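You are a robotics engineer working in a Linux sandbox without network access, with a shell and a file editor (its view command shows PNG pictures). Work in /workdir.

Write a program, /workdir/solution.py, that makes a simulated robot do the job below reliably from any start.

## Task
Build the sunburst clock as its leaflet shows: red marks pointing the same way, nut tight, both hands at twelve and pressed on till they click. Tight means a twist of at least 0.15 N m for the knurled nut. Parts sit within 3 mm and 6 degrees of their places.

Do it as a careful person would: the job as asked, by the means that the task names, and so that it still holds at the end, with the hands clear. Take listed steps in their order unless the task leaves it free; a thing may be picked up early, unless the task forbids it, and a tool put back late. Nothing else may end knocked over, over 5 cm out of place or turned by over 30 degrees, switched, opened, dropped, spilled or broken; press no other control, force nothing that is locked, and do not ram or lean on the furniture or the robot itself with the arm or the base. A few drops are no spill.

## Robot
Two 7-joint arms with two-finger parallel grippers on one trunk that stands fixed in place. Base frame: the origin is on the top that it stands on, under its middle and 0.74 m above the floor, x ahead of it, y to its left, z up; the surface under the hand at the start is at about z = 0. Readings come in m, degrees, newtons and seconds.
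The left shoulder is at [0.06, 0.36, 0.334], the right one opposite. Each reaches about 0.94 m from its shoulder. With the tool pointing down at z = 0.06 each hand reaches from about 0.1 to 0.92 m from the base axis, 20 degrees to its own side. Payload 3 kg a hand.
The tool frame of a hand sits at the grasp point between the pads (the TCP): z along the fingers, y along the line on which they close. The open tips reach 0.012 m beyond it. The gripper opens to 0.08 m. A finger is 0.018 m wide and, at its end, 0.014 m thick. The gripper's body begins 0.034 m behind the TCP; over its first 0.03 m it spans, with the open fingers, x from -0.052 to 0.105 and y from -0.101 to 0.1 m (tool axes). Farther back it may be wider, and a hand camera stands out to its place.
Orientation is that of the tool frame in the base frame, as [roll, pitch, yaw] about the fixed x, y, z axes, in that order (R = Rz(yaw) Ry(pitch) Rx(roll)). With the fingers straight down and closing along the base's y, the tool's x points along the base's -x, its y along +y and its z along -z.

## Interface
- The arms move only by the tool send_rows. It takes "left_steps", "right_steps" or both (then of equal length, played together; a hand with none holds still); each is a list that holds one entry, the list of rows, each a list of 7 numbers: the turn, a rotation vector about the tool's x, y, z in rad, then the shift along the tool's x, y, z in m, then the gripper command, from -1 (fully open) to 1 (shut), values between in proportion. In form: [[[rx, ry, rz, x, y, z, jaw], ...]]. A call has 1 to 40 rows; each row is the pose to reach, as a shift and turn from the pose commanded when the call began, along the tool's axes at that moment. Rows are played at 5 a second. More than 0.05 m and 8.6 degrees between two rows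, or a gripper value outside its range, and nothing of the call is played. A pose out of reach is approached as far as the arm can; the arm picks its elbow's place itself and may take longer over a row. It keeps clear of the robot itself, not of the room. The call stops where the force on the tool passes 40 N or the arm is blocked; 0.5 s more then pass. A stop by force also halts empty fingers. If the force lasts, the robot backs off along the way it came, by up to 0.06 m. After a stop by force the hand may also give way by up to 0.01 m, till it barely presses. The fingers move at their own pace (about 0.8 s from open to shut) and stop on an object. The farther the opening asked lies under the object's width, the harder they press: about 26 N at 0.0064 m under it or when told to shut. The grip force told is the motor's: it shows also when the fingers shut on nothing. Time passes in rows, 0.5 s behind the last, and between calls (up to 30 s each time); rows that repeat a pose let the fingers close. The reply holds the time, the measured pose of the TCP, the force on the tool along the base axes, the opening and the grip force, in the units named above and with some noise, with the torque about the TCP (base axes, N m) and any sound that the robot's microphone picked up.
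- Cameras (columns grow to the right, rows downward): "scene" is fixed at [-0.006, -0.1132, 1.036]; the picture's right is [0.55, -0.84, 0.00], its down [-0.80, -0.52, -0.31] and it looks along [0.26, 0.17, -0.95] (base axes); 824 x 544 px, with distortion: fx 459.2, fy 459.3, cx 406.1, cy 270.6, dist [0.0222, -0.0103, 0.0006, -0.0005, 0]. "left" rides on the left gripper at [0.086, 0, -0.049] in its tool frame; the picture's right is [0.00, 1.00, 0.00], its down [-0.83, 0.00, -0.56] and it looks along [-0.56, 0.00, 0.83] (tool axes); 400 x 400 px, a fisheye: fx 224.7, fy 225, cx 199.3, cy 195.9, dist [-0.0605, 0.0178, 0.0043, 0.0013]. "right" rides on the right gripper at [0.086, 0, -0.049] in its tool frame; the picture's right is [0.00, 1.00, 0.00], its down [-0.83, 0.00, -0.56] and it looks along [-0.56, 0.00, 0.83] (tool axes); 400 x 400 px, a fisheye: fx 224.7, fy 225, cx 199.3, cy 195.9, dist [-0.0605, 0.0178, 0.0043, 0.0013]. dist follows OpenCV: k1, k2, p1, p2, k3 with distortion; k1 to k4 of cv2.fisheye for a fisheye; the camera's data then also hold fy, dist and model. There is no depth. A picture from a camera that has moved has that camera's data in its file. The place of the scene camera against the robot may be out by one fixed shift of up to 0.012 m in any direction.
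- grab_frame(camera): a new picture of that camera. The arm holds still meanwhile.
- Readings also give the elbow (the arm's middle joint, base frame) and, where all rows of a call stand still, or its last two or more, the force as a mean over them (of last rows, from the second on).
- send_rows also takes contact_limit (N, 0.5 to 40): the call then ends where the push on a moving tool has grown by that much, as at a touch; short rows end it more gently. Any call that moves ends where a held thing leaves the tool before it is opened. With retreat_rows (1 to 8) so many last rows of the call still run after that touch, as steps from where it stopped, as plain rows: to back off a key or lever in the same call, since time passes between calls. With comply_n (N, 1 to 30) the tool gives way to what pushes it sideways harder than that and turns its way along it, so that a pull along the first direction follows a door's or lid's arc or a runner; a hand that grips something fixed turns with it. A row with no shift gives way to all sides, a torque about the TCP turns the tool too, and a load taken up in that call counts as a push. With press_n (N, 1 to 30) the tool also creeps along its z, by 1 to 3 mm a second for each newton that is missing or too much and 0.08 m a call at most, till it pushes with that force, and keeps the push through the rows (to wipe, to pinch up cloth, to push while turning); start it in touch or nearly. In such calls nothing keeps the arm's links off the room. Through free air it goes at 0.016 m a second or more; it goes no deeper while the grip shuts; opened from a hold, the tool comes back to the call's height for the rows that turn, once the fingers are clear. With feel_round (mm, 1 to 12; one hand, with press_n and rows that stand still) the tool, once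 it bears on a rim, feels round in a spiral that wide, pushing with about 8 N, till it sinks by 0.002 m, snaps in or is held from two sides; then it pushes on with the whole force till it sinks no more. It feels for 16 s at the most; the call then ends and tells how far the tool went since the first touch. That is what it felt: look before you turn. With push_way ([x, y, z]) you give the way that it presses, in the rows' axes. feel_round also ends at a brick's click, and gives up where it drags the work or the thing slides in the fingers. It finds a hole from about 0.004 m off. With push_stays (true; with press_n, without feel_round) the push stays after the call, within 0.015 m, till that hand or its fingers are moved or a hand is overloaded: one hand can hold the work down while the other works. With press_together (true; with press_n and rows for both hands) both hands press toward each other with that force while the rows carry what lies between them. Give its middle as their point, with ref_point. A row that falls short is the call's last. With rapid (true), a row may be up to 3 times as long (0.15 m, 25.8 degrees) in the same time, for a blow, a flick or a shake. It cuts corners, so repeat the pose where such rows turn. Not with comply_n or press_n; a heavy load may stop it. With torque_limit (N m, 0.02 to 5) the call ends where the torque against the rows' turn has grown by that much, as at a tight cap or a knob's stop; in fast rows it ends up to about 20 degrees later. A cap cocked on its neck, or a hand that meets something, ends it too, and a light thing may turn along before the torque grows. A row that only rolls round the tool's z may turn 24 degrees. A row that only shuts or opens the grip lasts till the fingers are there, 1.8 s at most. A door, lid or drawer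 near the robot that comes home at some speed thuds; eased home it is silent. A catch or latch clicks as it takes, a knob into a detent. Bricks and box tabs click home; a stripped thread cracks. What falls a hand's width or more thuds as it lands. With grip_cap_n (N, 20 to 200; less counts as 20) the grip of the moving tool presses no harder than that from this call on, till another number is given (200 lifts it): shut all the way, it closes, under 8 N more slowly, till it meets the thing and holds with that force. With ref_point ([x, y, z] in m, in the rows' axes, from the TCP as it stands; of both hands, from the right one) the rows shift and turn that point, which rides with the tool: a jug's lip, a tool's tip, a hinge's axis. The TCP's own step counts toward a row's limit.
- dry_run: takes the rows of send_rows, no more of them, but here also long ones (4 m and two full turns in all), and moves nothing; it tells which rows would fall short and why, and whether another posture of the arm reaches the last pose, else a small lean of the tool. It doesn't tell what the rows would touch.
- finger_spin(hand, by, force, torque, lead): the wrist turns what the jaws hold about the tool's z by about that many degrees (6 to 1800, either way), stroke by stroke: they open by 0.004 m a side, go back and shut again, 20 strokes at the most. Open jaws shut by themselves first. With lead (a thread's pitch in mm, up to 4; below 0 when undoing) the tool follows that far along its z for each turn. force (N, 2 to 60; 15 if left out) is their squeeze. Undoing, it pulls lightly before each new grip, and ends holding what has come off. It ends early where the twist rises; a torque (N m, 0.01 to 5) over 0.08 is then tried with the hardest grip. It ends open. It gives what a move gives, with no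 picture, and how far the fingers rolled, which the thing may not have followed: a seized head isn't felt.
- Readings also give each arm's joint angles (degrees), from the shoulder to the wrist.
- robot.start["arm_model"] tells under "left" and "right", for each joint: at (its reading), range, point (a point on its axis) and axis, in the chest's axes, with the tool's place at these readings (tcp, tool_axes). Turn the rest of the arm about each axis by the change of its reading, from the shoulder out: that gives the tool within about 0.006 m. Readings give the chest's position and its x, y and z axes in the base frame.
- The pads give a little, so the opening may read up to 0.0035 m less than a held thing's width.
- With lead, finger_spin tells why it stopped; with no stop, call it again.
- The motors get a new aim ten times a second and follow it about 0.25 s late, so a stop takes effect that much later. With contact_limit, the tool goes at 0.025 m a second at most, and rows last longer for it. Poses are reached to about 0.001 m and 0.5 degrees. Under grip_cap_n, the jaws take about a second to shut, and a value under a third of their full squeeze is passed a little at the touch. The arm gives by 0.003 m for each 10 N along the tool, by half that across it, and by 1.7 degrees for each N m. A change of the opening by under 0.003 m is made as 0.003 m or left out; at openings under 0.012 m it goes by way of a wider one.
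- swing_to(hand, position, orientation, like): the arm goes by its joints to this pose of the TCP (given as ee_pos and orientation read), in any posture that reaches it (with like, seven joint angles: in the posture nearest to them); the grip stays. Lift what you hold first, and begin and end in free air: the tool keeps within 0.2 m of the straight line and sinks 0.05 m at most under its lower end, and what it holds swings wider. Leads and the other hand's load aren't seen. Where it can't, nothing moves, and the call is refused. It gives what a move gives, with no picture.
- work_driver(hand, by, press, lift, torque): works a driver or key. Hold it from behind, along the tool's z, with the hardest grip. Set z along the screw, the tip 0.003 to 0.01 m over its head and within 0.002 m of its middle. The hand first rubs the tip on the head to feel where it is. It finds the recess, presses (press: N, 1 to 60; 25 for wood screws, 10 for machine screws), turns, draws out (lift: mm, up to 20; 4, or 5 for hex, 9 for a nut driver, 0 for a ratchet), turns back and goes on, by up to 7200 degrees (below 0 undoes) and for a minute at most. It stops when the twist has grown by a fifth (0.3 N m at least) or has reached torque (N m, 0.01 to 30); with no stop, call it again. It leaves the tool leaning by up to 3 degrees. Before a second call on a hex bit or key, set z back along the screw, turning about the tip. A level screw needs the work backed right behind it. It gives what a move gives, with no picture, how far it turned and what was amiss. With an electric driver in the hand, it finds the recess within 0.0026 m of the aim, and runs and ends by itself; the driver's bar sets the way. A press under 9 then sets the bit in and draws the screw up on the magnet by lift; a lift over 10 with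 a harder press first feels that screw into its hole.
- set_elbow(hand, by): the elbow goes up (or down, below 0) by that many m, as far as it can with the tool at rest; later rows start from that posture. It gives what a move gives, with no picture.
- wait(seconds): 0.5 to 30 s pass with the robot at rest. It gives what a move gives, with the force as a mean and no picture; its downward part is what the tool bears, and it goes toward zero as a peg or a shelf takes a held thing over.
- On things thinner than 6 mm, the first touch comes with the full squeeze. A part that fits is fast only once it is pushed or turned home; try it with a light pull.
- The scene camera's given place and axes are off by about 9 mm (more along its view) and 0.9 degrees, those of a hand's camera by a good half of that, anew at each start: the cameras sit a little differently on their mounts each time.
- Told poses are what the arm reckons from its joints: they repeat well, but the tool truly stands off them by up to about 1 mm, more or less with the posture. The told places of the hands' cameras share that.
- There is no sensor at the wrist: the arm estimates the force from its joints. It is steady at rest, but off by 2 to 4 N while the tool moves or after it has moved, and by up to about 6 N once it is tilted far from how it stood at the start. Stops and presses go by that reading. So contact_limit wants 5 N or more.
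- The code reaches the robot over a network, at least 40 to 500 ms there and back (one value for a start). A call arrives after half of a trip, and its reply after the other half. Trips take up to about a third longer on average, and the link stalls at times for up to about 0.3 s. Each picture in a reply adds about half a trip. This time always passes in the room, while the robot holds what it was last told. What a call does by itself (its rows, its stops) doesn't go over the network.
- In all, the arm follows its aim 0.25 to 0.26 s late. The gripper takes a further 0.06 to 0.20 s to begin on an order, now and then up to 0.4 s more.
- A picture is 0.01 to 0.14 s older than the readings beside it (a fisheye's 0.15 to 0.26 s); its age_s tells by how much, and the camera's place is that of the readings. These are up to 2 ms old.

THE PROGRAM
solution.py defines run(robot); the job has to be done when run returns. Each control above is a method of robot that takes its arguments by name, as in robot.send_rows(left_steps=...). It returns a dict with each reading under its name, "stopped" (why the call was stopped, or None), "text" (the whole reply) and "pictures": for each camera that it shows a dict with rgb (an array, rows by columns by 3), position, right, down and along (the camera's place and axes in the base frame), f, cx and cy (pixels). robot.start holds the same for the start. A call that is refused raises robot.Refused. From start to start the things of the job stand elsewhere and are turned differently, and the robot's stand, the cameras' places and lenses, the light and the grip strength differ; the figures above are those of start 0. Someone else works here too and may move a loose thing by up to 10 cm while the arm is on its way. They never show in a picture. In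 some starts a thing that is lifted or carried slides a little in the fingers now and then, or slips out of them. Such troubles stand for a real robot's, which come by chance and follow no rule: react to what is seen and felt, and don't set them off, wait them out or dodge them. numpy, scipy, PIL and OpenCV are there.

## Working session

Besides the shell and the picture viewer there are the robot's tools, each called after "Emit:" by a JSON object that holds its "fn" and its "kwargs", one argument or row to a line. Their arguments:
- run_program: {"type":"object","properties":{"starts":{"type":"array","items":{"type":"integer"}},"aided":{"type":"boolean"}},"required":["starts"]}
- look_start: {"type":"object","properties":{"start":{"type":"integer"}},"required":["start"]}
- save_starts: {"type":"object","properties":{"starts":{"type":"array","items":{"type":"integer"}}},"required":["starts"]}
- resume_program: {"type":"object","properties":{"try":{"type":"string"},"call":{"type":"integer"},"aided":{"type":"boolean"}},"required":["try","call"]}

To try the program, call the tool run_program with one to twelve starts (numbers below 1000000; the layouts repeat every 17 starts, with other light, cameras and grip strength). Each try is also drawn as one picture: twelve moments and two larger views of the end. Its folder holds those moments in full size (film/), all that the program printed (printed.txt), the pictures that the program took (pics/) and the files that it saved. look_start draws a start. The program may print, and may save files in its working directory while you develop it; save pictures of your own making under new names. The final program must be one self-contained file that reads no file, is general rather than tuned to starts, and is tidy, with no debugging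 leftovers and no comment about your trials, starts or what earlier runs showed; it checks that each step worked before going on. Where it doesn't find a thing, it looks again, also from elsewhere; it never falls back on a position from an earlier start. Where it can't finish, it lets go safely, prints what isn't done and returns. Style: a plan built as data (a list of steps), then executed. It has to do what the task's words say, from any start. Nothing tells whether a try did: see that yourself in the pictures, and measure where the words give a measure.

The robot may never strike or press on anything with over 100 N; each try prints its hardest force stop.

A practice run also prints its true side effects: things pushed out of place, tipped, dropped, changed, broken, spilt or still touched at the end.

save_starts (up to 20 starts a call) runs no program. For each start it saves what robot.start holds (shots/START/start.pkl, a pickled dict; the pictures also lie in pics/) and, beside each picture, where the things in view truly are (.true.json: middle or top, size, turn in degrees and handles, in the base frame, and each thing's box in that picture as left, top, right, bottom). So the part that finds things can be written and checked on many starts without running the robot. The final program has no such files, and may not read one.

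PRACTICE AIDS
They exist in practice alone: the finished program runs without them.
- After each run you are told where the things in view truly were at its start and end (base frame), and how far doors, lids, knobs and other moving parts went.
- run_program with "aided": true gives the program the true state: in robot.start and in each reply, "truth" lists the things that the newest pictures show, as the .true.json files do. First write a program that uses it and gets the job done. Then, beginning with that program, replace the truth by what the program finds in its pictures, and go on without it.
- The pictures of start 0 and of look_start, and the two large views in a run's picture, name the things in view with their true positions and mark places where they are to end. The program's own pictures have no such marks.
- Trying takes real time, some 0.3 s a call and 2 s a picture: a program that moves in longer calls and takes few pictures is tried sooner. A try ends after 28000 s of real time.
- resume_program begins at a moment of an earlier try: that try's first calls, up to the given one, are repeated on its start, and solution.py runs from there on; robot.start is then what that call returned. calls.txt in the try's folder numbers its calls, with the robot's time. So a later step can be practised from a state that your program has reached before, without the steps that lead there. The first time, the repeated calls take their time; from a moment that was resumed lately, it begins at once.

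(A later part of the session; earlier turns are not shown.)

```bash
cd /workdir; cat src/d_kin.py src/e_arm.py
```

```text
# ---------------------------------------------------------------- the arms' build

# Modified DH rows (a, d, alpha) of the right arm; the left arm is its mirror image.
LINKS = [(0, 0.333, 0), (0, 0, -90), (0, 0.316, 90), (0.0825, 0, 90),
         (-0.0825, 0.384, -90), (0, 0, 90), (0.088, 0, 90)]
LINK_STARTS = [shift(a) @ turn("x", alpha) @ shift(z=d) for a, d, alpha in LINKS]
JOINT_SIGN = np.array([1, 1, 1, -1, 1, -1, 1])
JOINT_ZERO = np.array([0, 0, 0, 0, 0, 180, 45])
JOINT_RANGE = np.array([[-164, 164], [-99, 99], [-164, 164], [6, 174],
                        [-164, 164], [-33, 179], [-209, 119]])
FLANGE = shift(z=0.2072) @ turn("z", 135)
MIRROR = {"right": np.eye(4), "left": np.diag([1.0, -1, 1, 1])}
ROOT = {side: MIRROR[side] @ shift(0.06, -0.36, 0.001) for side in SIDES}
TIP = 0.012
TOOL = 8

# Balls that cover an arm: link (8 is the tool), centre in that link's frame, radius.
BALLS = np.array([
    (0, 0, 0, .025, .068), (0, 0, 0, .07, .069), (0, 0, 0, .115, .068), (0, -.075, 0, .04, .066),
    (1, 0, 0, -.17, .056), (1, 0, 0, -.12, .056), (1, 0, -.04, -.06, .056),
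    (1, 0, -.03, 0, .058), (1, 0, -.075, 0, .056),
    (2, 0, 0, .03, .058), (2, 0, 0, .075, .056), (2, 0, -.06, .04, .056),
    (2, 0, -.12, 0, .056), (2, 0, -.17, 0, .056),
    (3, 0, 0, -.1, .057), (3, .04, .03, -.04, .055), (3, .08, .06, 0, .054),
    (4, 0, 0, .06, .054), (4, -.04, .03, .03, .054), (4, -.08, .095, 0, .057),
    (5, 0, 0, -.22, .057), (5, 0, .045, -.18, .045), (5, 0, .075, -.13, .035),
    (5, 0, .085, -.07, .035), (5, 0, .08, 0, .05), (5, 0, .03, 0, .05),
    (6, 0, 0, .009, .05), (6, .045, 0, 0, .047), (6, .088, .04, 0, .045), (6, .088, 0, 0, .045),
    (7, 0, 0, .07, .045), (7, .04, .04, .085, .03),
    *[(TOOL, 0, y, z, .029) for y in (-.074, -.037, 0, .037, .074) for z in (-.063, -.085)],
    (TOOL, -.028, 0, -.07, .024), (TOOL, .078, 0, -.075, .03)])
LENS = (TOOL, .089, 0, -.055, .021)
BALL_LINK = BALLS[:, 0].astype(int)
# How much room the robot's own guard wants round each link.
GUARD = np.array([0.031, 0.023, 0.026, 0.023, 0.023, 0.023, 0.023, 0.023, 0.023])[BALL_LINK]
SELF_PAIRS = np.array([(a, b) for a, b in product(range(len(BALLS)), repeat=2)
                       if (BALL_LINK[a] <= 2 and BALL_LINK[b] >= 5)
                       or (BALL_LINK[a] == 5 and BALL_LINK[b] == TOOL)]).T
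# The trunk between the arms: its pole, its bracket and its foot.
TRUNK = np.array([*[(0.013 - 0.235 * z, 0, z, 0.022) for z in np.arange(0.14, 1.0, 0.025)],
                  *[(x, 0, 0.12, 0.032) for x in (-0.09, -0.05, -0.01, 0.035)],
                  (-0.01, 0, 0.025, 0.058), (-0.01, 0, 0.065, 0.058)])


def link(joint, degrees):
    angle = np.radians(JOINT_SIGN[joint] * np.asarray(degrees, float) + JOINT_ZERO[joint])
    spin = np.zeros(angle.shape + (4, 4))
    spin[..., 0, 0] = spin[..., 1, 1] = np.cos(angle)
    spin[..., 1, 0], spin[..., 0, 1] = np.sin(angle), -np.sin(angle)
    spin[..., 2, 2] = spin[..., 3, 3] = 1
    return LINK_STARTS[joint] @ spin


def link_frames(side, postures):
    """The frames of the base, the seven links and the tool, for each posture."""
    postures = np.asarray(postures, float)
    frames = [np.broadcast_to(ROOT[side], postures.shape[:-1] + (4, 4))]
    for joint in range(7):
        frames.append(frames[-1] @ link(joint, postures[..., joint]))
    frames.append(frames[-1] @ FLANGE @ MIRROR[side])
    return np.stack(frames, -3)


def tool_of(side, postures):
    return link_frames(side, postures)[..., TOOL, :, :]


def ball_centres(frames, balls=BALLS):
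    owners = frames[..., balls[:, 0].astype(int), :3, :]
    return np.einsum("...ij,...j->...i", owners[..., :3], balls[:, 1:4]) + owners[..., 3]


def range_left(postures):
    return np.minimum(postures - JOINT_RANGE[:, 0], JOINT_RANGE[:, 1] - postures)


def postures_for(side, tool):
    """The postures that put the tool at this pose, sampled along the last joint."""
    q7 = np.arange(*JOINT_RANGE[6], 2.0)
    wrist = inv(ROOT[side]) @ tool @ MIRROR[side] @ inv(FLANGE) @ inv(link(6, q7))
    reach = np.array([0, 0, LINKS[0][1]]) - wrist[:, :3, 3]
    upper, offset, fore = LINKS[2][1], LINKS[3][0], LINKS[4][1]
    a, b = np.hypot(upper, offset), np.hypot(fore, offset)
    bend = (a * a + b * b - (reach ** 2).sum(1)) / (2 * a * b)
    q4 = 180 - np.degrees(np.arccos(np.clip(bend, -1, 1))
                          - np.arctan2(offset, upper) - np.arctan2(offset, fore))
    in_forearm = inv(link(3, q4) @ link(4, 0 * q7))[:, :3] @ [0, 0, -upper, 1]
    in_wrist = np.einsum("nij,ni->nj", wrist[:, :3, :3], reach)
    cone = in_forearm[:, 2] / np.hypot(in_wrist[:, 0], in_wrist[:, 1])
    found = []
    for wrist_way, shoulder_way in product((1, -1), repeat=2):
        q6 = np.arctan2(in_wrist[:, 0], in_wrist[:, 1]) + wrist_way * np.arccos(np.clip(cone, -1, 1))
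        q6 = 90 + wrap(90 - np.degrees(q6))
        turned = np.einsum("nij,nj->ni", link(5, q6)[:, :3, :3], in_wrist)
        q5 = wrap(np.degrees(np.arctan2(in_forearm[:, 1], in_forearm[:, 0])
                             - np.arctan2(turned[:, 1], turned[:, 0])))
        axes = shoulder_way * (wrist @ inv(link(3, q4) @ link(4, q5) @ link(5, q6)))
        q1 = np.degrees(np.arctan2(axes[:, 1, 2], axes[:, 0, 2]))
        q2 = shoulder_way * np.degrees(np.arccos(np.clip(shoulder_way * axes[:, 2, 2], -1, 1)))
        q3 = np.degrees(np.arctan2(axes[:, 2, 1], -axes[:, 2, 0]))
        found.append(np.stack([q1, q2, q3, q4, q5, q6, q7], 1)[(abs(bend) < 1) & (abs(cone) < 1)])
    found = np.vstack(found)
    return found[range_left(found).min(1) > 0] if len(found) else found


def follow(side, postures, tool):
    """The postures after moving the tool to a pose nearby with the least joint motion."""
    handed = JOINT_SIGN * MIRROR[side][1, 1]
    for _ in range(3):
        frames = link_frames(side, postures)
        now = frames[:, TOOL]
        axes = frames[:, 1:8, :3, 2] * handed[:, None]
        levers = now[:, None, :3, 3] - frames[:, 1:8, :3, 3]
        rates = np.concatenate([np.cross(axes, levers), axes], 2)
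        error = np.c_[tool[:3, 3] - now[:, :3, 3],
                      Rotation.from_matrix(tool[:3, :3] @ now[:, :3, :3].transpose(0, 2, 1)).as_rotvec()]
        weights = np.linalg.solve(rates.transpose(0, 2, 1) @ rates + 1e-6 * np.eye(6), error[..., None])
        postures = postures + np.degrees(rates @ weights)[..., 0]
    return postures


def distances(points, balls):
    """From each point to the nearest of these balls (x, y, z, radius)."""
    squares = (points ** 2).sum(-1)[..., None] - 2 * points @ balls[:, :3].T + (balls[:, :3] ** 2).sum(1)
    return (np.sqrt(np.maximum(squares, 0)) - balls[:, 3]).min(-1)


def followed(side, posture, goal):
    """The posture after a straight move of the tool."""
    for stop in between(tool_of(side, posture), goal, 0.04):
        posture = follow(side, posture[None], stop)[0]
    return posture


def between(start, goal, step, swivel=8.0):
    """Poses on the straight way from start (left out) to goal."""
    spin = untwist(inv(start) @ goal)[3:]
    way = goal[:3, 3] - start[:3, 3]
    count = int(np.ceil(max(norm(way) / step, np.degrees(norm(spin)) / swivel, 1)))
    return [pose(start[:3, 3] + way * k / count,
                 start[:3, :3] @ Rotation.from_rotvec(spin * k / count).as_matrix())
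            for k in range(1, count + 1)]


# ---------------------------------------------------------------- keeping clear

MARGIN = 0.006
TRAVEL_HEIGHT = 0.062
WALL_BEHIND_LEAFLET = 0.21
CLUTTER_HEIGHT = 0.085
BASES = np.vstack([np.c_[carry(ROOT[side], BALLS[:, 1:4]), BALLS[:, 4] + GUARD][BALL_LINK == 0] for side in SIDES])


def hand_fits(tool):
    """Whether the gripper alone has room beside the arms' bases and the trunk."""
    hand = BALLS[BALL_LINK == TOOL]
    return (distances(carry(tool, hand[:, 1:4]), np.vstack([BASES, TRUNK])) - hand[:, 4]).min() > MARGIN


class Room:
    """What the arms have to keep clear of: each other, the trunk, the leaflet, the table's load."""

    def __init__(self):
        self.postures = {}
        self.leaflet = None
        self.clock = None
        self.clutter = None

    @contextmanager
    def supposing(self, side, posture):
        """For planning: takes one arm to stand in this posture."""
        actual, self.postures[side] = self.postures[side], posture
        yield
        self.postures[side] = actual

    def clearance(self, side, postures, load=np.zeros((0, 5)), floor=0.0):
        """The smallest gap in each posture; the load's balls have to stay above the floor."""
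        balls = np.vstack([BALLS, LENS, load])
        centres, radii = ball_centres(link_frames(side, postures), balls), balls[:, 4]
        a, b = SELF_PAIRS
        own = norm(centres[:, a] - centres[:, b], axis=2) - radii[a] - radii[b] - GUARD[a]
        moving = np.flatnonzero(balls[:, 0] >= 2)
        is_guarded, is_load = moving < len(BALLS), moving > len(BALLS)
        centres, radii, links = centres[:, moving], radii[moving], balls[moving, 0]

        other = SIDES[1 - SIDES.index(side)]
        other_arm = np.c_[ball_centres(link_frames(other, self.postures[other])), BALLS[:, 4] + GUARD]
        z = centres[..., 2]
        gaps = [distances(centres, TRUNK), distances(centres, other_arm) + np.where(is_guarded, 0, 0.018),
                z - np.where(is_load, floor - MARGIN, np.where(links <= 4, 0.2, max(floor - MARGIN, 0.009)))]
        if self.leaflet is None:
            gaps.append(np.maximum(z - LEAFLET_HEIGHT, 0.38 - centres[..., 0]))
        else:
            x, y, _ = np.moveaxis(carry(inv(self.leaflet), centres), -1, 0)
            slope = np.radians(LEAFLET_SLOPE)
            ahead = np.maximum(z * np.cos(slope) - x * np.sin(slope), z - LEAFLET_HEIGHT)
            gaps.append(np.maximum(ahead, abs(y) - LEAFLET_WIDTH / 2) - 0.006)
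            gaps.append(WALL_BEHIND_LEAFLET - x)
        if self.clutter is not None:
            gaps.append(np.maximum(z - CLUTTER_HEIGHT, -carry(inv(self.clutter), centres)[..., 0]))
        if self.clock is not None:
            off_axis = norm(centres[..., :2] - self.clock[:2, 3], axis=2)
            for radius, height in ((0.155, 0.023), (0.06, 0.036), (0.004, 0.053)):
                gaps.append(np.where(is_load, 1.0, np.maximum(off_axis - radius, z - height)))
        return np.minimum((np.min(gaps, 0) - radii).min(1), own.min(1))

    def best_posture(self, side, tools, near, load=np.zeros((0, 5))):
        """Cost and posture at the last of these poses, from which rows lead back through the others."""
        if not all(map(hand_fits, tools)):
            return np.inf, None
        postures = postures_for(side, tools[0])
        cost = np.zeros(len(postures))
        for tool in [tools[0], *(stop for a, b in zip(tools, tools[1:]) for stop in between(a, b, 0.035, 15.0))]:
            if not len(postures):
                break
            before, postures = postures, follow(side, postures, tool)
            frames, jump = link_frames(side, postures), abs(postures - before).max(1)
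            gap = self.clearance(side, postures, load)
            keep = (gap > MARGIN) & (range_left(postures).min(1) > 2) & (jump < 40)
            keep &= norm(frames[:, TOOL, :3, 3] - tool[:3, 3], axis=1) < 0.5 * MM
            postures, gap, jump, elbow = postures[keep], gap[keep], jump[keep], frames[keep, 4, 2, 3]
            strain = (2 * np.exp(-range_left(postures) / 7).sum(1) + 3 * np.exp(-gap / 0.015)
                      + 30 * np.maximum(0.62 - elbow, 0) ** 2 + (postures[:, 4] / 120) ** 2
                      + (np.maximum(jump - 16, 0) / 8) ** 2)
            cost = np.maximum(cost[keep], strain)
        if not len(postures):
            return np.inf, None
        cost = cost + ((postures[:, [0, 2]] - [20, 10]) ** 2).sum(1) / 110 ** 2 + norm(postures - near, axis=1) / 500
        return cost.min(), postures[cost.argmin()]

    def passable(self, side, route, load):
        """Whether the joints can go straight from posture to posture, at a safe height."""
        steps = np.vstack([np.linspace(a, b, 2 + int(abs(b - a).max() / 3)) for a, b in zip(route, route[1:])])
        gaps = self.clearance(side, steps, load, TRAVEL_HEIGHT)
        from_start, from_goal = (abs(steps - steps[end]).max(1) for end in (0, -1))
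        needed = np.minimum(np.minimum(gaps[0] + from_start * 4e-4, gaps[-1] + from_goal * 4e-4) - 0.002, 0.018)
        return bool((gaps > needed).all() and tool_of(side, steps)[:, 2, 2].max() < -0.45)

    def route(self, side, goal, load, chance, roundabout=False):
        """Postures that lead to the goal, or None."""
        start = self.postures[side]

        def moved(posture, x, z):
            there = followed(side, posture, shift(x, 0, z) @ tool_of(side, posture))
            return np.clip(there, *(JOINT_RANGE + [3, -3]).T)

        def detours():
            middle = (start + goal) / 2
            if not roundabout:
                yield []
                for way in ((0, 0.04), (0, 0.1), (0, 0.18), (-0.12, 0.1), (-0.25, 0.1)):
                    yield [moved(middle, *way)]
                    yield [moved(start, *way), moved(goal, *way)]
            for spread in np.linspace(8, 45, 400):
                aside = chance.normal(0, spread, 7) * [1, 0.4, 1, 0.6, 0.6, 0.6, 1.5]
                ends = np.clip([start + aside, middle + aside, goal + aside], *(JOINT_RANGE + [8, -8]).T)
                yield [ends[1]]
                yield [ends[0], ends[2]]

        for stops in detours():
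            if self.passable(side, [start, *stops, goal], load):
                return [*stops, goal]
        return None


# ---------------------------------------------------------------- one arm

OPEN = 0.08
GIVE = 0.3 * MM
LONGEST_SWING = np.array([50, 40, 50, 40, 90, 50, 170])
# Out of the way to the side, with the shoulder's bulges turned different ways.
PARKED = np.array([[-50.0, -25, 0, 130, 0, 75, -45], [5, -25, -55, 122, -20, 70, -45],
                   [45, -20, -95, 112, -20, 62, -45], [-100, -15, 35, 125, 9, 68, -45]])


class Arm:
    """One arm with its gripper and camera. Its poses are kept in the frame of that camera's data."""

    def __init__(self, robot, side, room):
        self.robot, self.side, self.room = robot, side, room
        self.mount = Mount()
        self.chance = np.random.default_rng(0)
        self.offsets = []
        self.jaw = OPEN
        self.held, self.held_gap = None, 0.0
        self.clicks = 0
        self.read(robot.start)

    def read(self, reply, aim=None):
        """Takes in a reply. The pose last aimed at is kept for as long as the tool follows it."""
        name = self.side + "_"
        self.reading = np.array(reply[name + "ee_pos"])
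        self.tool = pose(self.reading + (np.mean(self.offsets[-8:], 0) if self.offsets else 0),
                         Rotation.from_euler("xyz", reply[name + "orientation"], degrees=True).as_matrix())
        self.aim = aim if aim is not None and self.at(aim) and not reply["stopped"] else self.tool
        self.gap = reply[name + "finger_gap"]
        self.force = np.array(reply[name + "force"])
        self.room.postures[self.side] = np.array(reply[name + "joint angles"])
        self.reply = reply
        self.clicks += any(line.startswith("heard") and ("snap" in line or "click" in line)
                           for line in reply["text"].splitlines())
        return reply

    def at(self, goal, within=1.1 * MM):
        return norm(self.tool[:3, 3] - goal[:3, 3]) < within and angle_of(inv(self.tool) @ goal) < within / MM

    @property
    def posture(self):
        return self.room.postures[self.side]

    def load(self):
        """Balls round the fingers and what they hold."""
        balls = [(TOOL, 0, way * (self.gap / 2 + 0.008), z, r)
                 for way in (1, -1) for z, r in ((0.002, 0.011), (-0.02, 0.016))]
        if self.held is not None:
            balls += [(TOOL, *point, 0.004) for point in carry(self.held.pose, self.held.shape.corners)]
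        return np.array(balls)

    def look(self):
        self.rows([np.eye(4)])
        picture = self.robot.grab_frame(camera=self.side)["pictures"][self.side]
        view = View(picture, self.mount, self.gap, self.held)
        self.offsets.append(view.tool[:3, 3] - self.reading)
        self.tool = view.tool
        return view

    def rows(self, steps, gaps=None, **options):
        """Plays steps that are given in the tool's frame; returns why they were stopped, or None."""
        rows = [[*map(float, untwist(step)[[3, 4, 5, 0, 1, 2]]), float(np.clip(1 - 2 * gap / OPEN, -1, 1))]
                for step, gap in zip(steps, gaps or [self.jaw] * len(steps))]
        try:
            reply = self.robot.send_rows(**{self.side + "_steps": [rows]}, **options)
        except self.robot.Refused as refusal:
            raise Setback(f"the {self.side} arm refused a move ({refusal})")
        return self.read(reply, None if "press_n" in options else self.aim @ steps[-1])["stopped"]

    def glide(self, goal, step=0.025, **options):
        """Moves the tool straight toward the goal; returns why it stopped, or None."""
        stops = between(self.aim, goal, step)
        for first in range(0, len(stops), 40):
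            stopped = self.rows([inv(self.aim) @ stop for stop in stops[first:first + 40]], **options)
            if stopped:
                return stopped
        return None

    def move(self, goal, step=0.025, **options):
        """A straight move through free air."""
        for _ in range(3):
            stopped = self.glide(goal, step, **options)
            if self.at(goal):
                return
        if not self.at(goal, 2.5 * MM):
            raise Setback(f"the {self.side} arm did not get there ({stopped or 'out of reach'})")

    def rise(self, by, step=0.025):
        return self.glide(shift(z=by) @ self.aim, step)

    def withdraw(self):
        """Rises straight up, out of whatever the fingers are among."""
        lowest = (carry(self.tool, self.load()[:, 1:4])[:, 2] - self.load()[:, 4]).min()
        if lowest < TRAVEL_HEIGHT:
            self.rise(TRAVEL_HEIGHT + 0.005 - lowest, 0.012)

    def press(self, force, steps=(np.eye(4),) * 4, **options):
        """Pushes straight down with this force while the steps are played."""
        return self.rows(steps, press_n=force, push_way=(-self.tool[2, :3]).tolist(), **options)

    def ease(self):
        """Takes back the push that is left after pressing."""
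        self.rise(np.clip(self.force[2], 0, 40) * GIVE)

    def set_jaw(self, gap):
        self.jaw = gap
        self.rows([np.eye(4)] * 3)

    def swing(self, goal):
        """Takes the arm by its joints to a posture, on a way that keeps clear of everything."""
        if self.jaw == 0 and self.held is None:
            raise Setback(f"the {self.side} hand has not let go")
        for attempt in range(4):
            route = self.room.route(self.side, goal, self.load(), self.chance, attempt > 0)
            if route is None:
                break
            try:
                for start, end in zip([self.posture, *route], route):
                    for posture in np.linspace(start, end, 2 + int((abs(end - start) / LONGEST_SWING).max()))[1:]:
                        self.hop(posture)
                return
            except self.robot.Refused:
                continue
        raise Setback(f"the {self.side} arm found no free way")

    def hop(self, posture):
        tool = tool_of(self.side, posture)
        reply = self.read(self.robot.swing_to(
            hand=self.side, position=tool[:3, 3].tolist(), like=posture.tolist(),
            orientation=Rotation.from_matrix(tool[:3, :3]).as_euler("xyz", degrees=True).tolist()))
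        if reply["stopped"]:
            raise Setback(f"the {self.side} arm was stopped ({reply['stopped']})")

    def swing_to(self, tool):
        _, posture = self.room.best_posture(self.side, [tool], self.posture, self.load())
        if posture is None:
            raise Setback(f"the {self.side} arm cannot stand there")
        self.swing(posture)

    def park(self, posture=PARKED[0]):
        if abs(self.posture - posture)[:6].max() > 12:
            self.swing(np.r_[posture[:6], np.clip(self.posture[6], -140, 50)])
```

```bash
cd /workdir; cat src/g_grip.py
```

```text
# ---------------------------------------------------------------- taking hold

HOVER = 0.06
TIP_CLEARANCE = 1.6 * MM
TOUCH = 6.0
BASE_RADIUS = 0.088
STRAINED = 9.0

# The tool's pose in the part's frame before and after the jaws have closed, the part's width there,
# the opening that the jaws need, and how much is against that grip.
Grip = namedtuple("Grip", "tool closed width opening drawback")
Choice = namedtuple("Choice", "cost thing arm grip posture parked")


def grip_at(spot, yaw, tilt, width, play, drawback=0.0, aside=0.0, skew=0.0):
    """A grip with the fingers' lowest corner just above a spot. Set aside or skewed, it pulls the part in."""
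    sine, cosine = np.sin(np.radians(tilt)), np.cos(np.radians(tilt))
    over = shift(*spot) @ shift(z=TIP_CLEARANCE + TIP * cosine + 0.009 * abs(sine)) @ turn("z", yaw)
    fingers = shift(0.002 * sine) @ downward(0, tilt)
    opening = (width + 0.018 * abs(np.sin(np.radians(skew)))) / np.cos(np.radians(skew)) + 2 * abs(aside) + play
    drawback += (1.5 + abs(tilt) / 10 if tilt else 0) + abs(skew) / 5 + abs(aside) / (6 * MM)
    return Grip(over @ turn("z", skew) @ shift(y=aside) @ fingers, over @ fingers, width, opening, drawback)


def ray_width(shape, x):
    return 2 * np.interp(x - np.clip(x, -0.009, 0.009), *shape.corners[2::-1, :2].T)


def grips(shape, tilts=(0, -10, 15, 30)):
    """The grips with which a part can be set on the back."""
    yaws = range(-180, 180, 15)
    if shape in RAYS:
        return [grip_at((x, 0, 0), yaw, tilt, ray_width(shape, x), 0.0055, yaw / 200 + max(-60 * x, 100 * x))
                for x, yaw, tilt in product((0, -0.025, -0.043, 0.025), (0, 180), tilts)]
    if shape is DIAL:
        return [grip_at((*spun((0.055, 0), angle), 0.003), angle + side, tilt, 0.005, 0.011)
                for angle, side, tilt in product(yaws, (90, -90), tilts)]
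    if shape is NUT:
        return [grip_at((0, 0, 0), yaw, tilt, 0.026, 0.011) for yaw, tilt in product(yaws, tilts)]
    return [grip_at((0, 0, 0), yaw, tilt, 0.012, 0.011, 4 * np.sin(np.radians(yaw)) ** 2 + (180 - abs(yaw)) / 200)
            for yaw, tilt in product(yaws, tilts)]


def fetching_grips(shape):
    """The grips with which a part can at least be taken out of a tight place."""
    tilts = (0, -10, 15, 30, 38, 45, 50)
    if shape in RAYS:
        return [grip_at((x, 0, 0), yaw, tilt, ray_width(shape, x), 0.0055, 60 * abs(x), skew=skew)
                for x, yaw, tilt, skew in product((0, -0.025, -0.04, -0.052, 0.025, 0.045), (0, 180), tilts,
                                                  (0, 12, -12, 22, -22)) if x < shape.corners[0, 0]]
    if shape is DIAL:
        return grips(shape, tilts)
    width = 0.026 if shape is NUT else 0.012
    return [grip_at((0, 0, 0), yaw, tilt, width, 0.006, aside=share * (OPEN - width - 0.006) / 2)
            for yaw, tilt, share in product(range(-180, 180, 10), tilts, (0, 0.5, -0.5, 1, -1))]


def finger_points(gap):
    """Points in the ends of the open fingers, in the tool's frame."""
    across = np.linspace(gap / 2, gap / 2 + 0.015, 5)
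    return np.array(list(product(np.linspace(-0.01, 0.01, 6), np.r_[across, -across], (TIP, TIP - 0.007))))


def lifted(frame, by=HOVER):
    return shift(z=by) @ frame


def flat(thing):
    return level(thing.pose, thing.pose[2, 3])


class Picker(Bench):
    """Picks loose parts up and lays them down."""

    def __init__(self, robot):
        super().__init__(robot)
        self.barred = []
        self.taken_from = None

    def has_room(self, thing, grip):
        """Whether the fingers, and the part as they pull it in, stay clear of the other parts."""
        points = carry(grip.tool, finger_points(grip.opening))
        if not np.allclose(grip.tool, grip.closed):
            points = np.vstack([points, carry(grip.tool @ inv(grip.closed), thing.shape.corners)])
        points = carry(thing.pose, points)
        for other in [*self.loose, Thing(BACK, self.back), *self.clock(self.back)]:
            local = carry(inv(other.pose), points)
            tops = other.shape.top_at(local)
            if other is not thing and ((tops > 0) & (local[:, 2] < tops + 0.5 * MM)).any():
                return False
        return min(norm(points[:, :2] - root[:2, 3], axis=1).min() for root in ROOT.values()) > BASE_RADIUS

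    def posture_over(self, arm, tool, near):
        """Cost and posture above a pose, from which the tool can go straight down to it."""
        return self.room.best_posture(arm.side, [tool, lifted(tool)], near)

    def misgiving(self, arm, tool):
        """A cost for poses near those at which this step has already failed."""
        return sum(8 * np.exp(-apart(tool, failed) / 0.03 - angle_of(inv(tool) @ failed) / 30)
                   for side, failed in self.barred if side == arm.side)

    def choose(self, things, candidates, place=None):
        """The best part, arm and grip; with a place on the back, one that can also set it there."""
        best = Choice(np.inf, None, None, None, None, None)
        for grip, thing in product(sorted(candidates, key=lambda grip: grip.drawback), things):
            tool = thing.pose @ grip.tool
            if grip.drawback + 1 > best.cost or not hand_fits(tool) or not self.has_room(thing, grip):
                continue
            for parked, arm in product(range(len(PARKED)), self.arms.values()):
                cost = grip.drawback + 1.5 * bool(parked) + (arm.posture[0] < -35) + self.misgiving(arm, tool)
                if cost + 1 > best.cost:
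                    continue
                with self.room.supposing(self.other(arm).side, PARKED[parked]):
                    strain, posture = self.posture_over(arm, tool, arm.posture)
                    cost += strain
                    if cost < best.cost and place is not None:
                        cost += self.posture_over(arm, self.back @ place @ grip.tool, posture)[0]
                if cost < best.cost:
                    best = Choice(cost, thing, arm, grip, posture, PARKED[parked])
        return best if best.thing else None

    def recognise(self, shape, view, near):
        """The best fit of a shape in a close picture, near a pose."""
        guesses = [near, *search(shape, [view], near[:2, 3], 0.025, near[2, 3], 0.0015, 2)]
        return max((fit(shape, [view], guess, leeway(3, 0.6, 0.3, 3), 6) for guess in guesses),
                   key=lambda thing: thing.quality)

    def confirm(self, thing, view):
        """Brings a loose part and its neighbours up to date; False if it is not where it was taken to be."""
        before, seen = thing.pose, self.recognise(thing.shape, view, thing.pose)
        if thing.shape in HANDS:
            rival = self.recognise(HANDS[1 - HANDS.index(thing.shape)], view, before)
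            if rival.quality > max(seen.quality + 0.03, 0.6):
                self.loose = [other for other in self.loose if other.shape is not rival.shape]
                self.loose.append(Thing(rival.shape, flat(rival)))
                seen.quality = 0.0
        if seen.quality < 0.5:
            self.loose.remove(thing)
            self.lose(thing.shape, before)
            return False
        for other in self.loose:
            if other is not thing and apart(other.pose, before) < 0.08:
                neighbour = fit(other.shape, [view], other.pose, leeway(2, 0.5, 0.3, 2), 4)
                other.pose = flat(neighbour) if neighbour.quality > 0.7 else other.pose
        thing.pose = flat(seen)
        if thing.shape is NUT:
            thing.pose[:3, :3] = before[:3, :3]
        return apart(thing.pose, before) < 0.012 and angle_of(inv(before) @ thing.pose) < 8

    def approach(self, choice):
        """Brings the hand close above a loose part; returns two pictures of it, or None if it is elsewhere."""
        _, thing, arm, grip, posture, parked = choice
        self.barred.append((arm.side, thing.pose @ grip.tool))
        self.other(arm).park(parked)
        arm.set_jaw(grip.opening)
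        arm.swing(posture)
        high = arm.look()
        if self.confirm(thing, high) and self.has_room(thing, grip):
            arm.move(lifted(thing.pose @ grip.tool, 0.016), 0.005, contact_limit=TOUCH + 2)
            low = arm.look()
            seen = fit(thing.shape, [low], thing.pose, leeway(1, 0.5, 0.3, 1), 4)
            if seen.quality > 0.5:
                thing.pose = flat(seen)
                return [high, low]
            arm.withdraw()
        self.barred.pop()
        return None

    def feel_height(self, arm, thing, grip):
        """The height of what a small part lies on, by a light touch of the fingertips beside it."""
        arm.move(lifted(thing.pose @ grip.tool, 2 * MM), 0.003, contact_limit=TOUCH + 1)
        arm.glide(lifted(thing.pose @ grip.tool, -4 * MM), 0.7 * MM, contact_limit=TOUCH)
        arm.press(4)
        height = arm.tool[2, 3] - grip.tool[2, 3] + TIP_CLEARANCE
        arm.ease()
        if abs(height - thing.pose[2, 3]) > 2.5 * MM:
            raise Setback(f"the fingers met something beside the {thing.shape.name}")
        return height

    def close_on(self, arm, thing, grip):
        arm.move(thing.pose @ grip.tool, 0.002, contact_limit=TOUCH + 1)
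        for gap in np.arange(grip.opening - 0.015, grip.width + 0.01, -0.015):
            arm.set_jaw(gap)
        arm.set_jaw(0.0)
        if not -0.004 < arm.gap - grip.width < 0.003:
            raise Setback(f"the fingers did not close well on the {thing.shape.name}")

    def lift(self, arm, thing, in_hand):
        self.barred.pop()
        self.loose.remove(thing)
        self.taken_from = arm.tool @ in_hand
        arm.held, arm.held_gap = Thing(thing.shape, in_hand), arm.gap
        arm.rise(HOVER, 0.015)

    def take(self, choice, views):
        """Grips a part, lifts it, and learns exactly how it sits in the fingers."""
        _, thing, arm, grip, _, _ = choice
        small = thing.shape in SMALL
        if small:
            where, spread = level(thing.pose, self.feel_height(arm, thing, grip)), leeway(1, 0.02, 0.1, 2)
        else:
            where, spread = thing.pose, leeway(1, 0.7, 0.3, 1)
        thing.pose = flat(fit(thing.shape, views, where, spread, 3))
        self.close_on(arm, thing, grip)
        view = arm.look()
        seen = fit(thing.shape, [view], thing.pose, leeway(1, 0.02 if small else 0.1, 0.3, 2), 4)
        if seen.quality < 0.4:
            raise Setback(f"the {thing.shape.name} moved as the fingers closed")
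        self.lift(arm, thing, inv(view.tool) @ seen.pose)

    def fetch(self, choice):
        """Moves a part from a tight place to one where the hand has more room."""
        _, thing, arm, grip, _, _ = choice
        self.close_on(arm, thing, grip)
        self.lift(arm, thing, inv(grip.closed))
        self.set_down(arm)

    def pick(self, shape, place):
        """Picks up a loose part for a place on the back and returns the arm that holds it."""
        fetched = False
        for _ in range(6):
            things = [thing for thing in self.loose if thing.shape is shape] or self.look_for(shape)
            choice = direct = self.choose(things, grips(shape), place)
            if direct is None or (direct.cost > STRAINED and not fetched):
                detour = self.choose(things, fetching_grips(shape))
                if detour and (direct is None or detour.cost + 4 < direct.cost):
                    choice = detour
            if choice is None:
                self.loose = [thing for thing in self.loose if thing.shape is not shape]
                self.lose(shape, things[0].pose)
                raise Setback(f"the {shape.name} is out of reach")
            views = self.approach(choice)
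            if views and choice is direct:
                self.take(choice, views)
                return choice.arm
            if views:
                self.fetch(choice)
                fetched = True
        raise Setback(f"the {shape.name} is not where it was seen")

    def check_hold(self, arm):
        """Raises a setback, and notes where to look, if the part has left the fingers."""
        if arm.held is not None and arm.gap < arm.held_gap - 0.003:
            shape, arm.held = arm.held.shape, None
            self.lose(shape, arm.tool)
            raise Setback(f"the {shape.name} slipped out of the fingers")

    def let_go(self, arm):
        arm.set_jaw(arm.gap + 0.01)
        arm.held = None
        arm.withdraw()

    def free_spots(self, shape):
        """Poses with room for a part, away from the arms' bases: on the rays' rest, or near where the others lay."""
        spots, outline, headings = self.ray_places, shape.corners, [0]
        if shape not in RAYS:
            corners = [*self.kit_places, self.back[:2, 3]]
            spots = [shift(*np.mean(four, 0)) for four in combinations_with_replacement(corners, 4)]
            outline, headings = np.vstack([outline, np.c_[circle(0.025)[::30], np.zeros(7)]]), range(0, 360, 45)

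        def crampedness(spot):
            return sum(np.exp(-apart(spot, post) / 0.05) for post in (*ROOT.values(), shift(-0.02), self.back))

        return (spot @ turn("z", angle) for spot, angle in product(sorted(spots, key=crampedness), headings)
                if self.vacant(carry(spot @ turn("z", angle), outline)[:, :2], 0.11 if shape in RAYS else 0.165).all())

    def set_down(self, arm, first=()):
        """Lays what the arm holds on the first free spot that it reaches, or else back where it was."""
        for spot in chain(first, self.free_spots(arm.held.shape), [self.taken_from]):
            goal = spot @ inv(arm.held.pose)
            posture = self.posture_over(arm, goal, arm.posture)[1]
            if posture is not None:
                arm.swing(posture)
                self.check_hold(arm)
                arm.glide(lifted(goal, 3 * MM), 0.005, contact_limit=TOUCH + 2)
                arm.glide(lifted(goal, -2 * MM), MM, contact_limit=TOUCH)
                self.loose.append(Thing(arm.held.shape, spot))
                return self.let_go(arm)
        raise Setback(f"there is no free spot for the {arm.held.shape.name}")
```

```bash
cd /workdir; cat src/h_job.py src/i_plan.py
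```

```text
# ---------------------------------------------------------------- building the clock

PIN_TOP, SHAFT_TOP, DIAL_FACE, HUB_HEIGHT = 0.025, 0.056, 0.029, 0.009
NUT_OPENING, BESIDE_SHAFT = 0.036, 0.0055
NUT_GRIP_HEIGHT = DIAL_FACE + 0.003 + TIP
STROKE, THREAD_PITCH = 60.0, 1.2 * MM
# Twists in N m: enough if the fingers slip at it, and where the turning ends if they do not.
TIGHT, FIRM = 0.16, 0.26
NEARLY_SEATED = 1.5 * MM
BALL_REACH = 0.1328
BALL_GRIPS = [grip_at((*spun((BALL_REACH, 0), angle), 0.001), angle + yaw, tilt, 0.0136, 0.011)
              for angle, (yaw, tilt) in product(range(30, 360, 60), ((180, -8), (180, -15), (0, 35), (0, 45)))]
GRIP_PRESS, TIP_PRESSES = 19, (22, 26, 30, 34)
# The ways in which a part may have slid in the fingers, in the tool's frame.
SLIDES = [np.eye(4), *(shift(x, 0, z) for x, z in product((-0.005, 0, 0.005), (-0.004, 0.004))),
          *(shift(z=0.008) @ turn(axis, angle) @ shift(z=-0.008)
            for axis, angle in product("yz", (-32, -24, -16, -8, 8, 16, 24, 32)))]


def along_thread(tool, angle):
    return tool @ turn("z", angle) @ shift(z=THREAD_PITCH * angle / 360)


class Job(Picker):
    """The steps of the plan."""

    def see_held(self, arm, view):
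        """Brings the pose of the part in the fingers up to date."""
        def fit_held(guess, spread, reach):
            return fit(shape, [view], guess, spread, reach, carrier=lambda view: view.tool)

        self.check_hold(arm)
        shape, before = arm.held.shape, arm.held.pose
        held = fit_held(before, leeway(1, 0.05, 0.5, 2) if shape in SMALL else leeway(1, 0.3, 1, 2), 4)
        if held.quality < 0.6 or apart(held.pose, before) > 1.2 * MM:
            slid = max((fit_held(slide @ before, leeway(2, 2, 3, 4), 8) for slide in SLIDES),
                       key=lambda thing: thing.quality)
            held = slid if slid.quality > held.quality + 0.08 else held
        if held.quality < 0.45:
            raise Setback(f"the {shape.name} has shifted in the fingers")
        if shape is NUT:
            held.pose = held.pose @ turn("z", -heading(inv(before) @ held.pose))
        arm.held = view.held = held

    def see_both(self, arm):
        """Looks at the held part and at the back; False if the back has moved too far to go straight on."""
        view, before = arm.look(), self.back
        self.see_held(arm, view)
        return self.see_back(arm, view) and apart(before, self.back) < 0.012

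    def goal(self, arm, place, above=0.0):
        """The tool pose that has the held part so far above its place."""
        return self.back @ lifted(place, above) @ inv(arm.held.pose)

    def offset(self, arm, place):
        """The held part's pose in the frame of its place."""
        return inv(self.back @ place) @ arm.tool @ arm.held.pose

    def carry_over(self, arm, place):
        """Brings the held part above its place, wherever the back now lies."""
        for _ in range(4):
            posture = self.posture_over(arm, self.goal(arm, place), arm.posture)[1]
            if posture is None:
                self.set_down(arm)
                raise Setback("the part has to be taken another way round")
            arm.swing(posture)
            if self.see_both(arm) and arm.at(self.goal(arm, place, HOVER), 0.012):
                return
        raise Setback("the clock back does not stay in place")

    def lower(self, arm, place, play):
        """Lowers the held part over its pins or shaft till it is within play of its place."""
        entry = (PIN_TOP if arm.held.shape in RAYS else SHAFT_TOP) - place[2, 3]

        def stuck():
            self.check_hold(arm)
            return self.offset(arm, place)[2, 3] > play

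        for spiral in (2.0, 3.0, 4.0):
            arm.move(self.goal(arm, place, entry + 0.004), 0.005, contact_limit=TOUCH + 2)
            if not self.see_both(arm):
                raise Setback("the clock back moved as the part came")
            arm.move(self.goal(arm, place, entry + 0.002))
            arm.glide(self.goal(arm, place, -MM), MM, contact_limit=TOUCH)
            for options in ({}, {"feel_round": spiral}):
                if stuck():
                    arm.press(8, [np.eye(4)] * 12, **options)
                    arm.ease()
            if not stuck():
                return
            arm.rise(entry + 0.004 - self.offset(arm, place)[2, 3], 0.003)
        raise Setback(f"the {arm.held.shape.name} does not go down to its place")

    def in_place(self, part, view):
        seen = fit(part.shape, [view], self.back @ part.pose, leeway(2, 1.5, 1.5, 2), 4)
        off = inv(self.back @ part.pose) @ seen.pose
        return (seen.quality > 0.5 and norm(off[:2, 3]) < 0.0025 and off[2, 3] < 0.003 and lean(off) < 3.5
                and (part.shape is NUT or abs(heading(off)) < 5))

    def check_placed(self, arm):
        """Looks, from up to three sides, whether the part that was let go last is at its place."""
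        part = self.mounted[-1]
        for view in chain([arm.look()], islice(self.views_of(arm, carry(self.back, part.pose[:3, 3]), 0.17), 2)):
            if self.see_back(arm, view) and self.in_place(part, view):
                return
        self.mounted.pop()
        self.lose(part.shape, self.back @ part.pose)
        raise Setback(f"the {part.shape.name} is not at its place")

    def lay(self, step):
        """Lays a ray, the dial or the nut on the back."""
        arm = self.pick(step.shape, step.place)
        self.carry_over(arm, step.place)
        self.lower(arm, step.place, 1.2 * MM if step.shape is NUT else 1.8 * MM)
        self.let_go(arm)
        self.mounted.append(Thing(step.shape, step.place))
        self.check_placed(arm)

    def on_axis(self, height, yaw):
        return shift(*carry(self.back, (0, 0, height))) @ downward(yaw)

    def stand_for(self, arm, height, stroke):
        """Cost, yaw and posture over the clock's axis, with room to go down to a height and roll by a stroke."""
        options = []
        for yaw in range(-180, 180, 15):
            start = self.on_axis(height, yaw)
            cost, posture = self.room.best_posture(arm.side, [start @ turn("z", stroke), start, lifted(start)], arm.posture)
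            options.append((cost + self.misgiving(arm, start), yaw, posture))
        return min(options, key=lambda option: option[:2])

    def check_back(self, arm):
        before = self.back
        if not self.see_back(arm, arm.look()) or apart(before, self.back) > 0.012:
            raise Setback("the clock back moved as the hand came")

    def stand_on_axis(self, arm, height, gap, stroke):
        """Brings a hand over the clock's axis, a little above a height; returns its yaw."""
        _, yaw, posture = self.stand_for(arm, height, stroke)
        if posture is None:
            raise Setback("the clock is out of reach")
        self.barred.append((arm.side, self.on_axis(height, yaw)))
        arm.set_jaw(gap)
        arm.swing(posture)
        self.check_back(arm)
        arm.move(self.on_axis(height + 0.016, yaw), 0.005, contact_limit=TOUCH + 2)
        return yaw

    def choose_ball(self):
        """The arm, grip and posture for holding the clock that leave the other arm most room at the nut."""
        best = Choice(np.inf, Thing(BACK, self.back), None, None, None, PARKED[0])
        for arm, grip in product(self.arms.values(), BALL_GRIPS):
            tool = self.back @ grip.tool
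            with self.room.supposing(self.other(arm).side, PARKED[0]):
                cost, posture = self.posture_over(arm, tool, arm.posture)
            cost += self.misgiving(arm, tool)
            if cost + 1 < best.cost and self.has_room(best.thing, grip):
                with self.room.supposing(arm.side, followed(arm.side, posture, tool)):
                    cost += self.stand_for(self.other(arm), NUT_GRIP_HEIGHT, STROKE)[0]
                if cost < best.cost:
                    best = best._replace(cost=cost, arm=arm, grip=grip, posture=posture)
        if best.arm is None:
            raise Setback("the clock is out of reach")
        return best

    def steady_clock(self):
        """Takes hold of one of the clock's balls, so that it cannot turn with the nut; returns that arm."""
        _, _, arm, grip, posture, parked = self.choose_ball()
        self.barred.append((arm.side, self.back @ grip.tool))
        self.other(arm).park(parked)
        arm.set_jaw(grip.opening)
        arm.swing(posture)
        self.check_back(arm)
        arm.move(lifted(self.back @ grip.tool, 0.026), 0.005, contact_limit=TOUCH + 2)
        self.close_on(arm, Thing(BACK, self.back), grip)
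        return arm

    def nut_height(self, arm):
        """How high the nut's underside is over the dial's face."""
        view = arm.look()
        back = self.fit_back([view], self.back, leeway(2, 1, 0.3, 1), 6)
        if not is_back(back, True) or apart(back.pose, self.back) > 0.004:
            raise Setback("the clock back moved under the hand")
        seen = max((fit(NUT, [view], back.pose @ shift(z=DIAL_FACE + z * MM), leeway(0.2, 1.5, 0.1, 1), 3)
                    for z in (1, 4, 7)), key=lambda thing: thing.quality)
        if seen.quality < 0.45:
            raise Setback("the nut is not seen on its thread")
        height = (inv(back.pose) @ seen.pose)[2, 3]
        self.mounted[-1].pose = shift(z=height)
        return height - DIAL_FACE

    def screw(self, arm, start, angle):
        """Rolls the hand to an angle of the stroke, and holds it there for the force to be read."""
        goal = along_thread(start, angle)
        stopped = arm.rows([inv(arm.aim) @ stop for stop in between(arm.aim, goal, 0.01, 22.0) + [goal] * 3])
        if stopped:
            raise Setback(f"the hand was stopped at the nut ({stopped})")

    def run_down(self, arm, start, strokes):
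        """Turns the loose nut by up to four strokes."""
        stroke = [inv(arm.aim) @ along_thread(start, STROKE * third / 3) for third in (0, 1, 2, 3, 3, 3, 2, 1, 0, 0)]
        if arm.rows(stroke * strokes, ([0.0] * 5 + [NUT_OPENING] * 5) * strokes, torque_limit=0.45):
            arm.set_jaw(NUT_OPENING)
            self.screw(arm, start, 0)

    def wring(self, arm, start):
        """One stroke in small steps, till the twist is firm; returns the greatest twist."""
        holder = self.other(arm)

        def twist_at(angle):
            self.screw(arm, start, angle)
            return np.cross(arm.reply[holder.side + "_mean force"], holder.tool[:3, 3] - self.back[:3, 3])[2]

        idle, angle, greatest = twist_at(0), 0, 0.0
        arm.set_jaw(0.0)
        if abs(arm.gap - 0.025) > 0.003 or arm.reply[holder.side + "_finger_gap"] < 0.009:
            raise Setback("the fingers did not close well on the nut and the clock")
        while angle < STROKE and greatest < FIRM:
            angle = min(angle + (15 if greatest < 0.06 else 5), STROKE)
            greatest = max(greatest, twist_at(angle) - idle)
        arm.set_jaw(NUT_OPENING)
        self.screw(arm, start, 0)
        return greatest

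    def tighten(self, step):
        """One hand holds the clock; the other runs the nut down its thread and turns it tight."""
        holder = self.steady_clock()
        arm = self.other(holder)
        start = self.on_axis(NUT_GRIP_HEIGHT, self.stand_on_axis(arm, NUT_GRIP_HEIGHT, NUT_OPENING, STROKE))
        arm.move(start, 0.002, contact_limit=TOUCH + 1)
        twists = [0.0, 0.0]
        for _ in range(30):
            height = self.nut_height(arm)
            if height > NEARLY_SEATED:
                self.run_down(arm, start, min(1 + int((height - NEARLY_SEATED) / THREAD_PITCH * 360 / STROKE), 4))
            elif twists[-1] >= FIRM or sorted(twists)[-2] >= TIGHT:
                arm.withdraw()
                return self.let_go(holder)
            else:
                twists.append(self.wring(arm, start))
        raise Setback("the nut does not get tight")

    def press_home(self, arm, forces, clicks):
        """Presses harder and harder till a further click is heard."""
        for force in forces:
            if arm.clicks == clicks:
                arm.press(force, [np.eye(4)] * 6)
        height = (inv(self.back) @ arm.tool)[2, 3]
        arm.ease()
        return height

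    def push_with_tips(self, place):
        """Pushes a hub home with the fingertips, close beside the shaft, and returns the arm."""
        home = place[2, 3] + HUB_HEIGHT + TIP

        def cost(arm):
            with self.room.supposing(self.other(arm).side, PARKED[0]):
                return self.stand_for(arm, home, 0.0)[0] + (arm.posture[0] < -35)

        arm = min(self.arms.values(), key=cost)
        self.other(arm).park()
        yaw = self.stand_on_axis(arm, home, BESIDE_SHAFT, 0.0)
        clicks = arm.clicks
        arm.glide(self.on_axis(home - MM, yaw), MM, contact_limit=TOUCH)
        height = self.press_home(arm, TIP_PRESSES, clicks)
        if arm.clicks == clicks and abs(height - home) > 0.7 * MM:
            raise Setback("it did not click")
        arm.withdraw()
        return arm

    def press_on(self, step):
        """Sets a hand on its shaft, pointing at twelve, and presses it till it clicks."""
        clicked = False
        if self.mounted[-1].shape is not step.shape:
            arm = self.pick(step.shape, step.place)
            self.carry_over(arm, step.place)
            clicks = arm.clicks
            self.lower(arm, step.place, 2.5 * MM)
            if arm.clicks == clicks and self.see_both(arm):
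                hub = arm.aim @ arm.held.pose
                arm.glide(hub @ turn("z", -heading(self.offset(arm, step.place))) @ inv(arm.held.pose))
            self.press_home(arm, [GRIP_PRESS], clicks)
            clicked = arm.clicks > clicks
            self.let_go(arm)
            self.mounted.append(Thing(step.shape, step.place))
        self.check_placed(arm if clicked else self.push_with_tips(step.place))

    def stand_clear(self, step):
        for arm in self.arms.values():
            arm.withdraw()
            arm.park()

    def recover(self):
        """After a setback: puts down what is held and brings the hands up, empty."""
        for arm in self.arms.values():
            try:
                self.check_hold(arm)
                if arm.held is None and arm.jaw == 0:
                    arm.ease()
                    arm.set_jaw(arm.gap + 0.006)
                arm.withdraw()
                if arm.held is not None:
                    in_the_way = arm.held.shape in RAYS or apart(self.taken_from, self.back) < 0.17
                    self.set_down(arm, [] if in_the_way else [self.taken_from])
            except Setback as setback:
                print(f"While recovering: {setback}")

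    def carry_out(self, step):
        """Tries a step till it has worked; False if it does not."""
        self.barred = []
        for _ in range(ATTEMPTS):
            try:
                step.action(self, step)
                return True
            except Setback as setback:
                print(f"{step.name}: {setback}")
                self.recover()
        return False


# ---------------------------------------------------------------- the plan

Step = namedtuple("Step", "name action shape place", defaults=(None, None))
ATTEMPTS = 8


def ray_step(shape, hour):
    return Step(f"{shape.name} at {hour}", Job.lay, shape, turn("z", -30 * hour) @ shift(0.088, 0, 0.018))


STAND_CLEAR = Step("hands clear", Job.stand_clear)
PLAN = [
    Step("parts found", Job.survey),
    *(ray_step(BROWN_RAY, hour) for hour in (12, 4, 8)),
    *(ray_step(TEAL_RAY, hour) for hour in (2, 6, 10)),
    Step("dial on, red marks the same way", Job.lay, DIAL, shift(z=0.026)),
    Step("nut on its thread", Job.lay, NUT, shift(z=0.0363)),
    Step("nut tight", Job.tighten),
    Step("hour hand at twelve", Job.press_on, HOUR_HAND, shift(z=0.039)),
    Step("minute hand at twelve", Job.press_on, MINUTE_HAND, shift(z=0.048)),
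    STAND_CLEAR,
]


def run(robot):
    job = Job(robot)
    for number, step in enumerate(PLAN):
        if not job.carry_out(step):
            job.carry_out(STAND_CLEAR)
            print("Not done:", "; ".join(left.name for left in PLAN[number:]))
            return
    print("The clock is built.")
```

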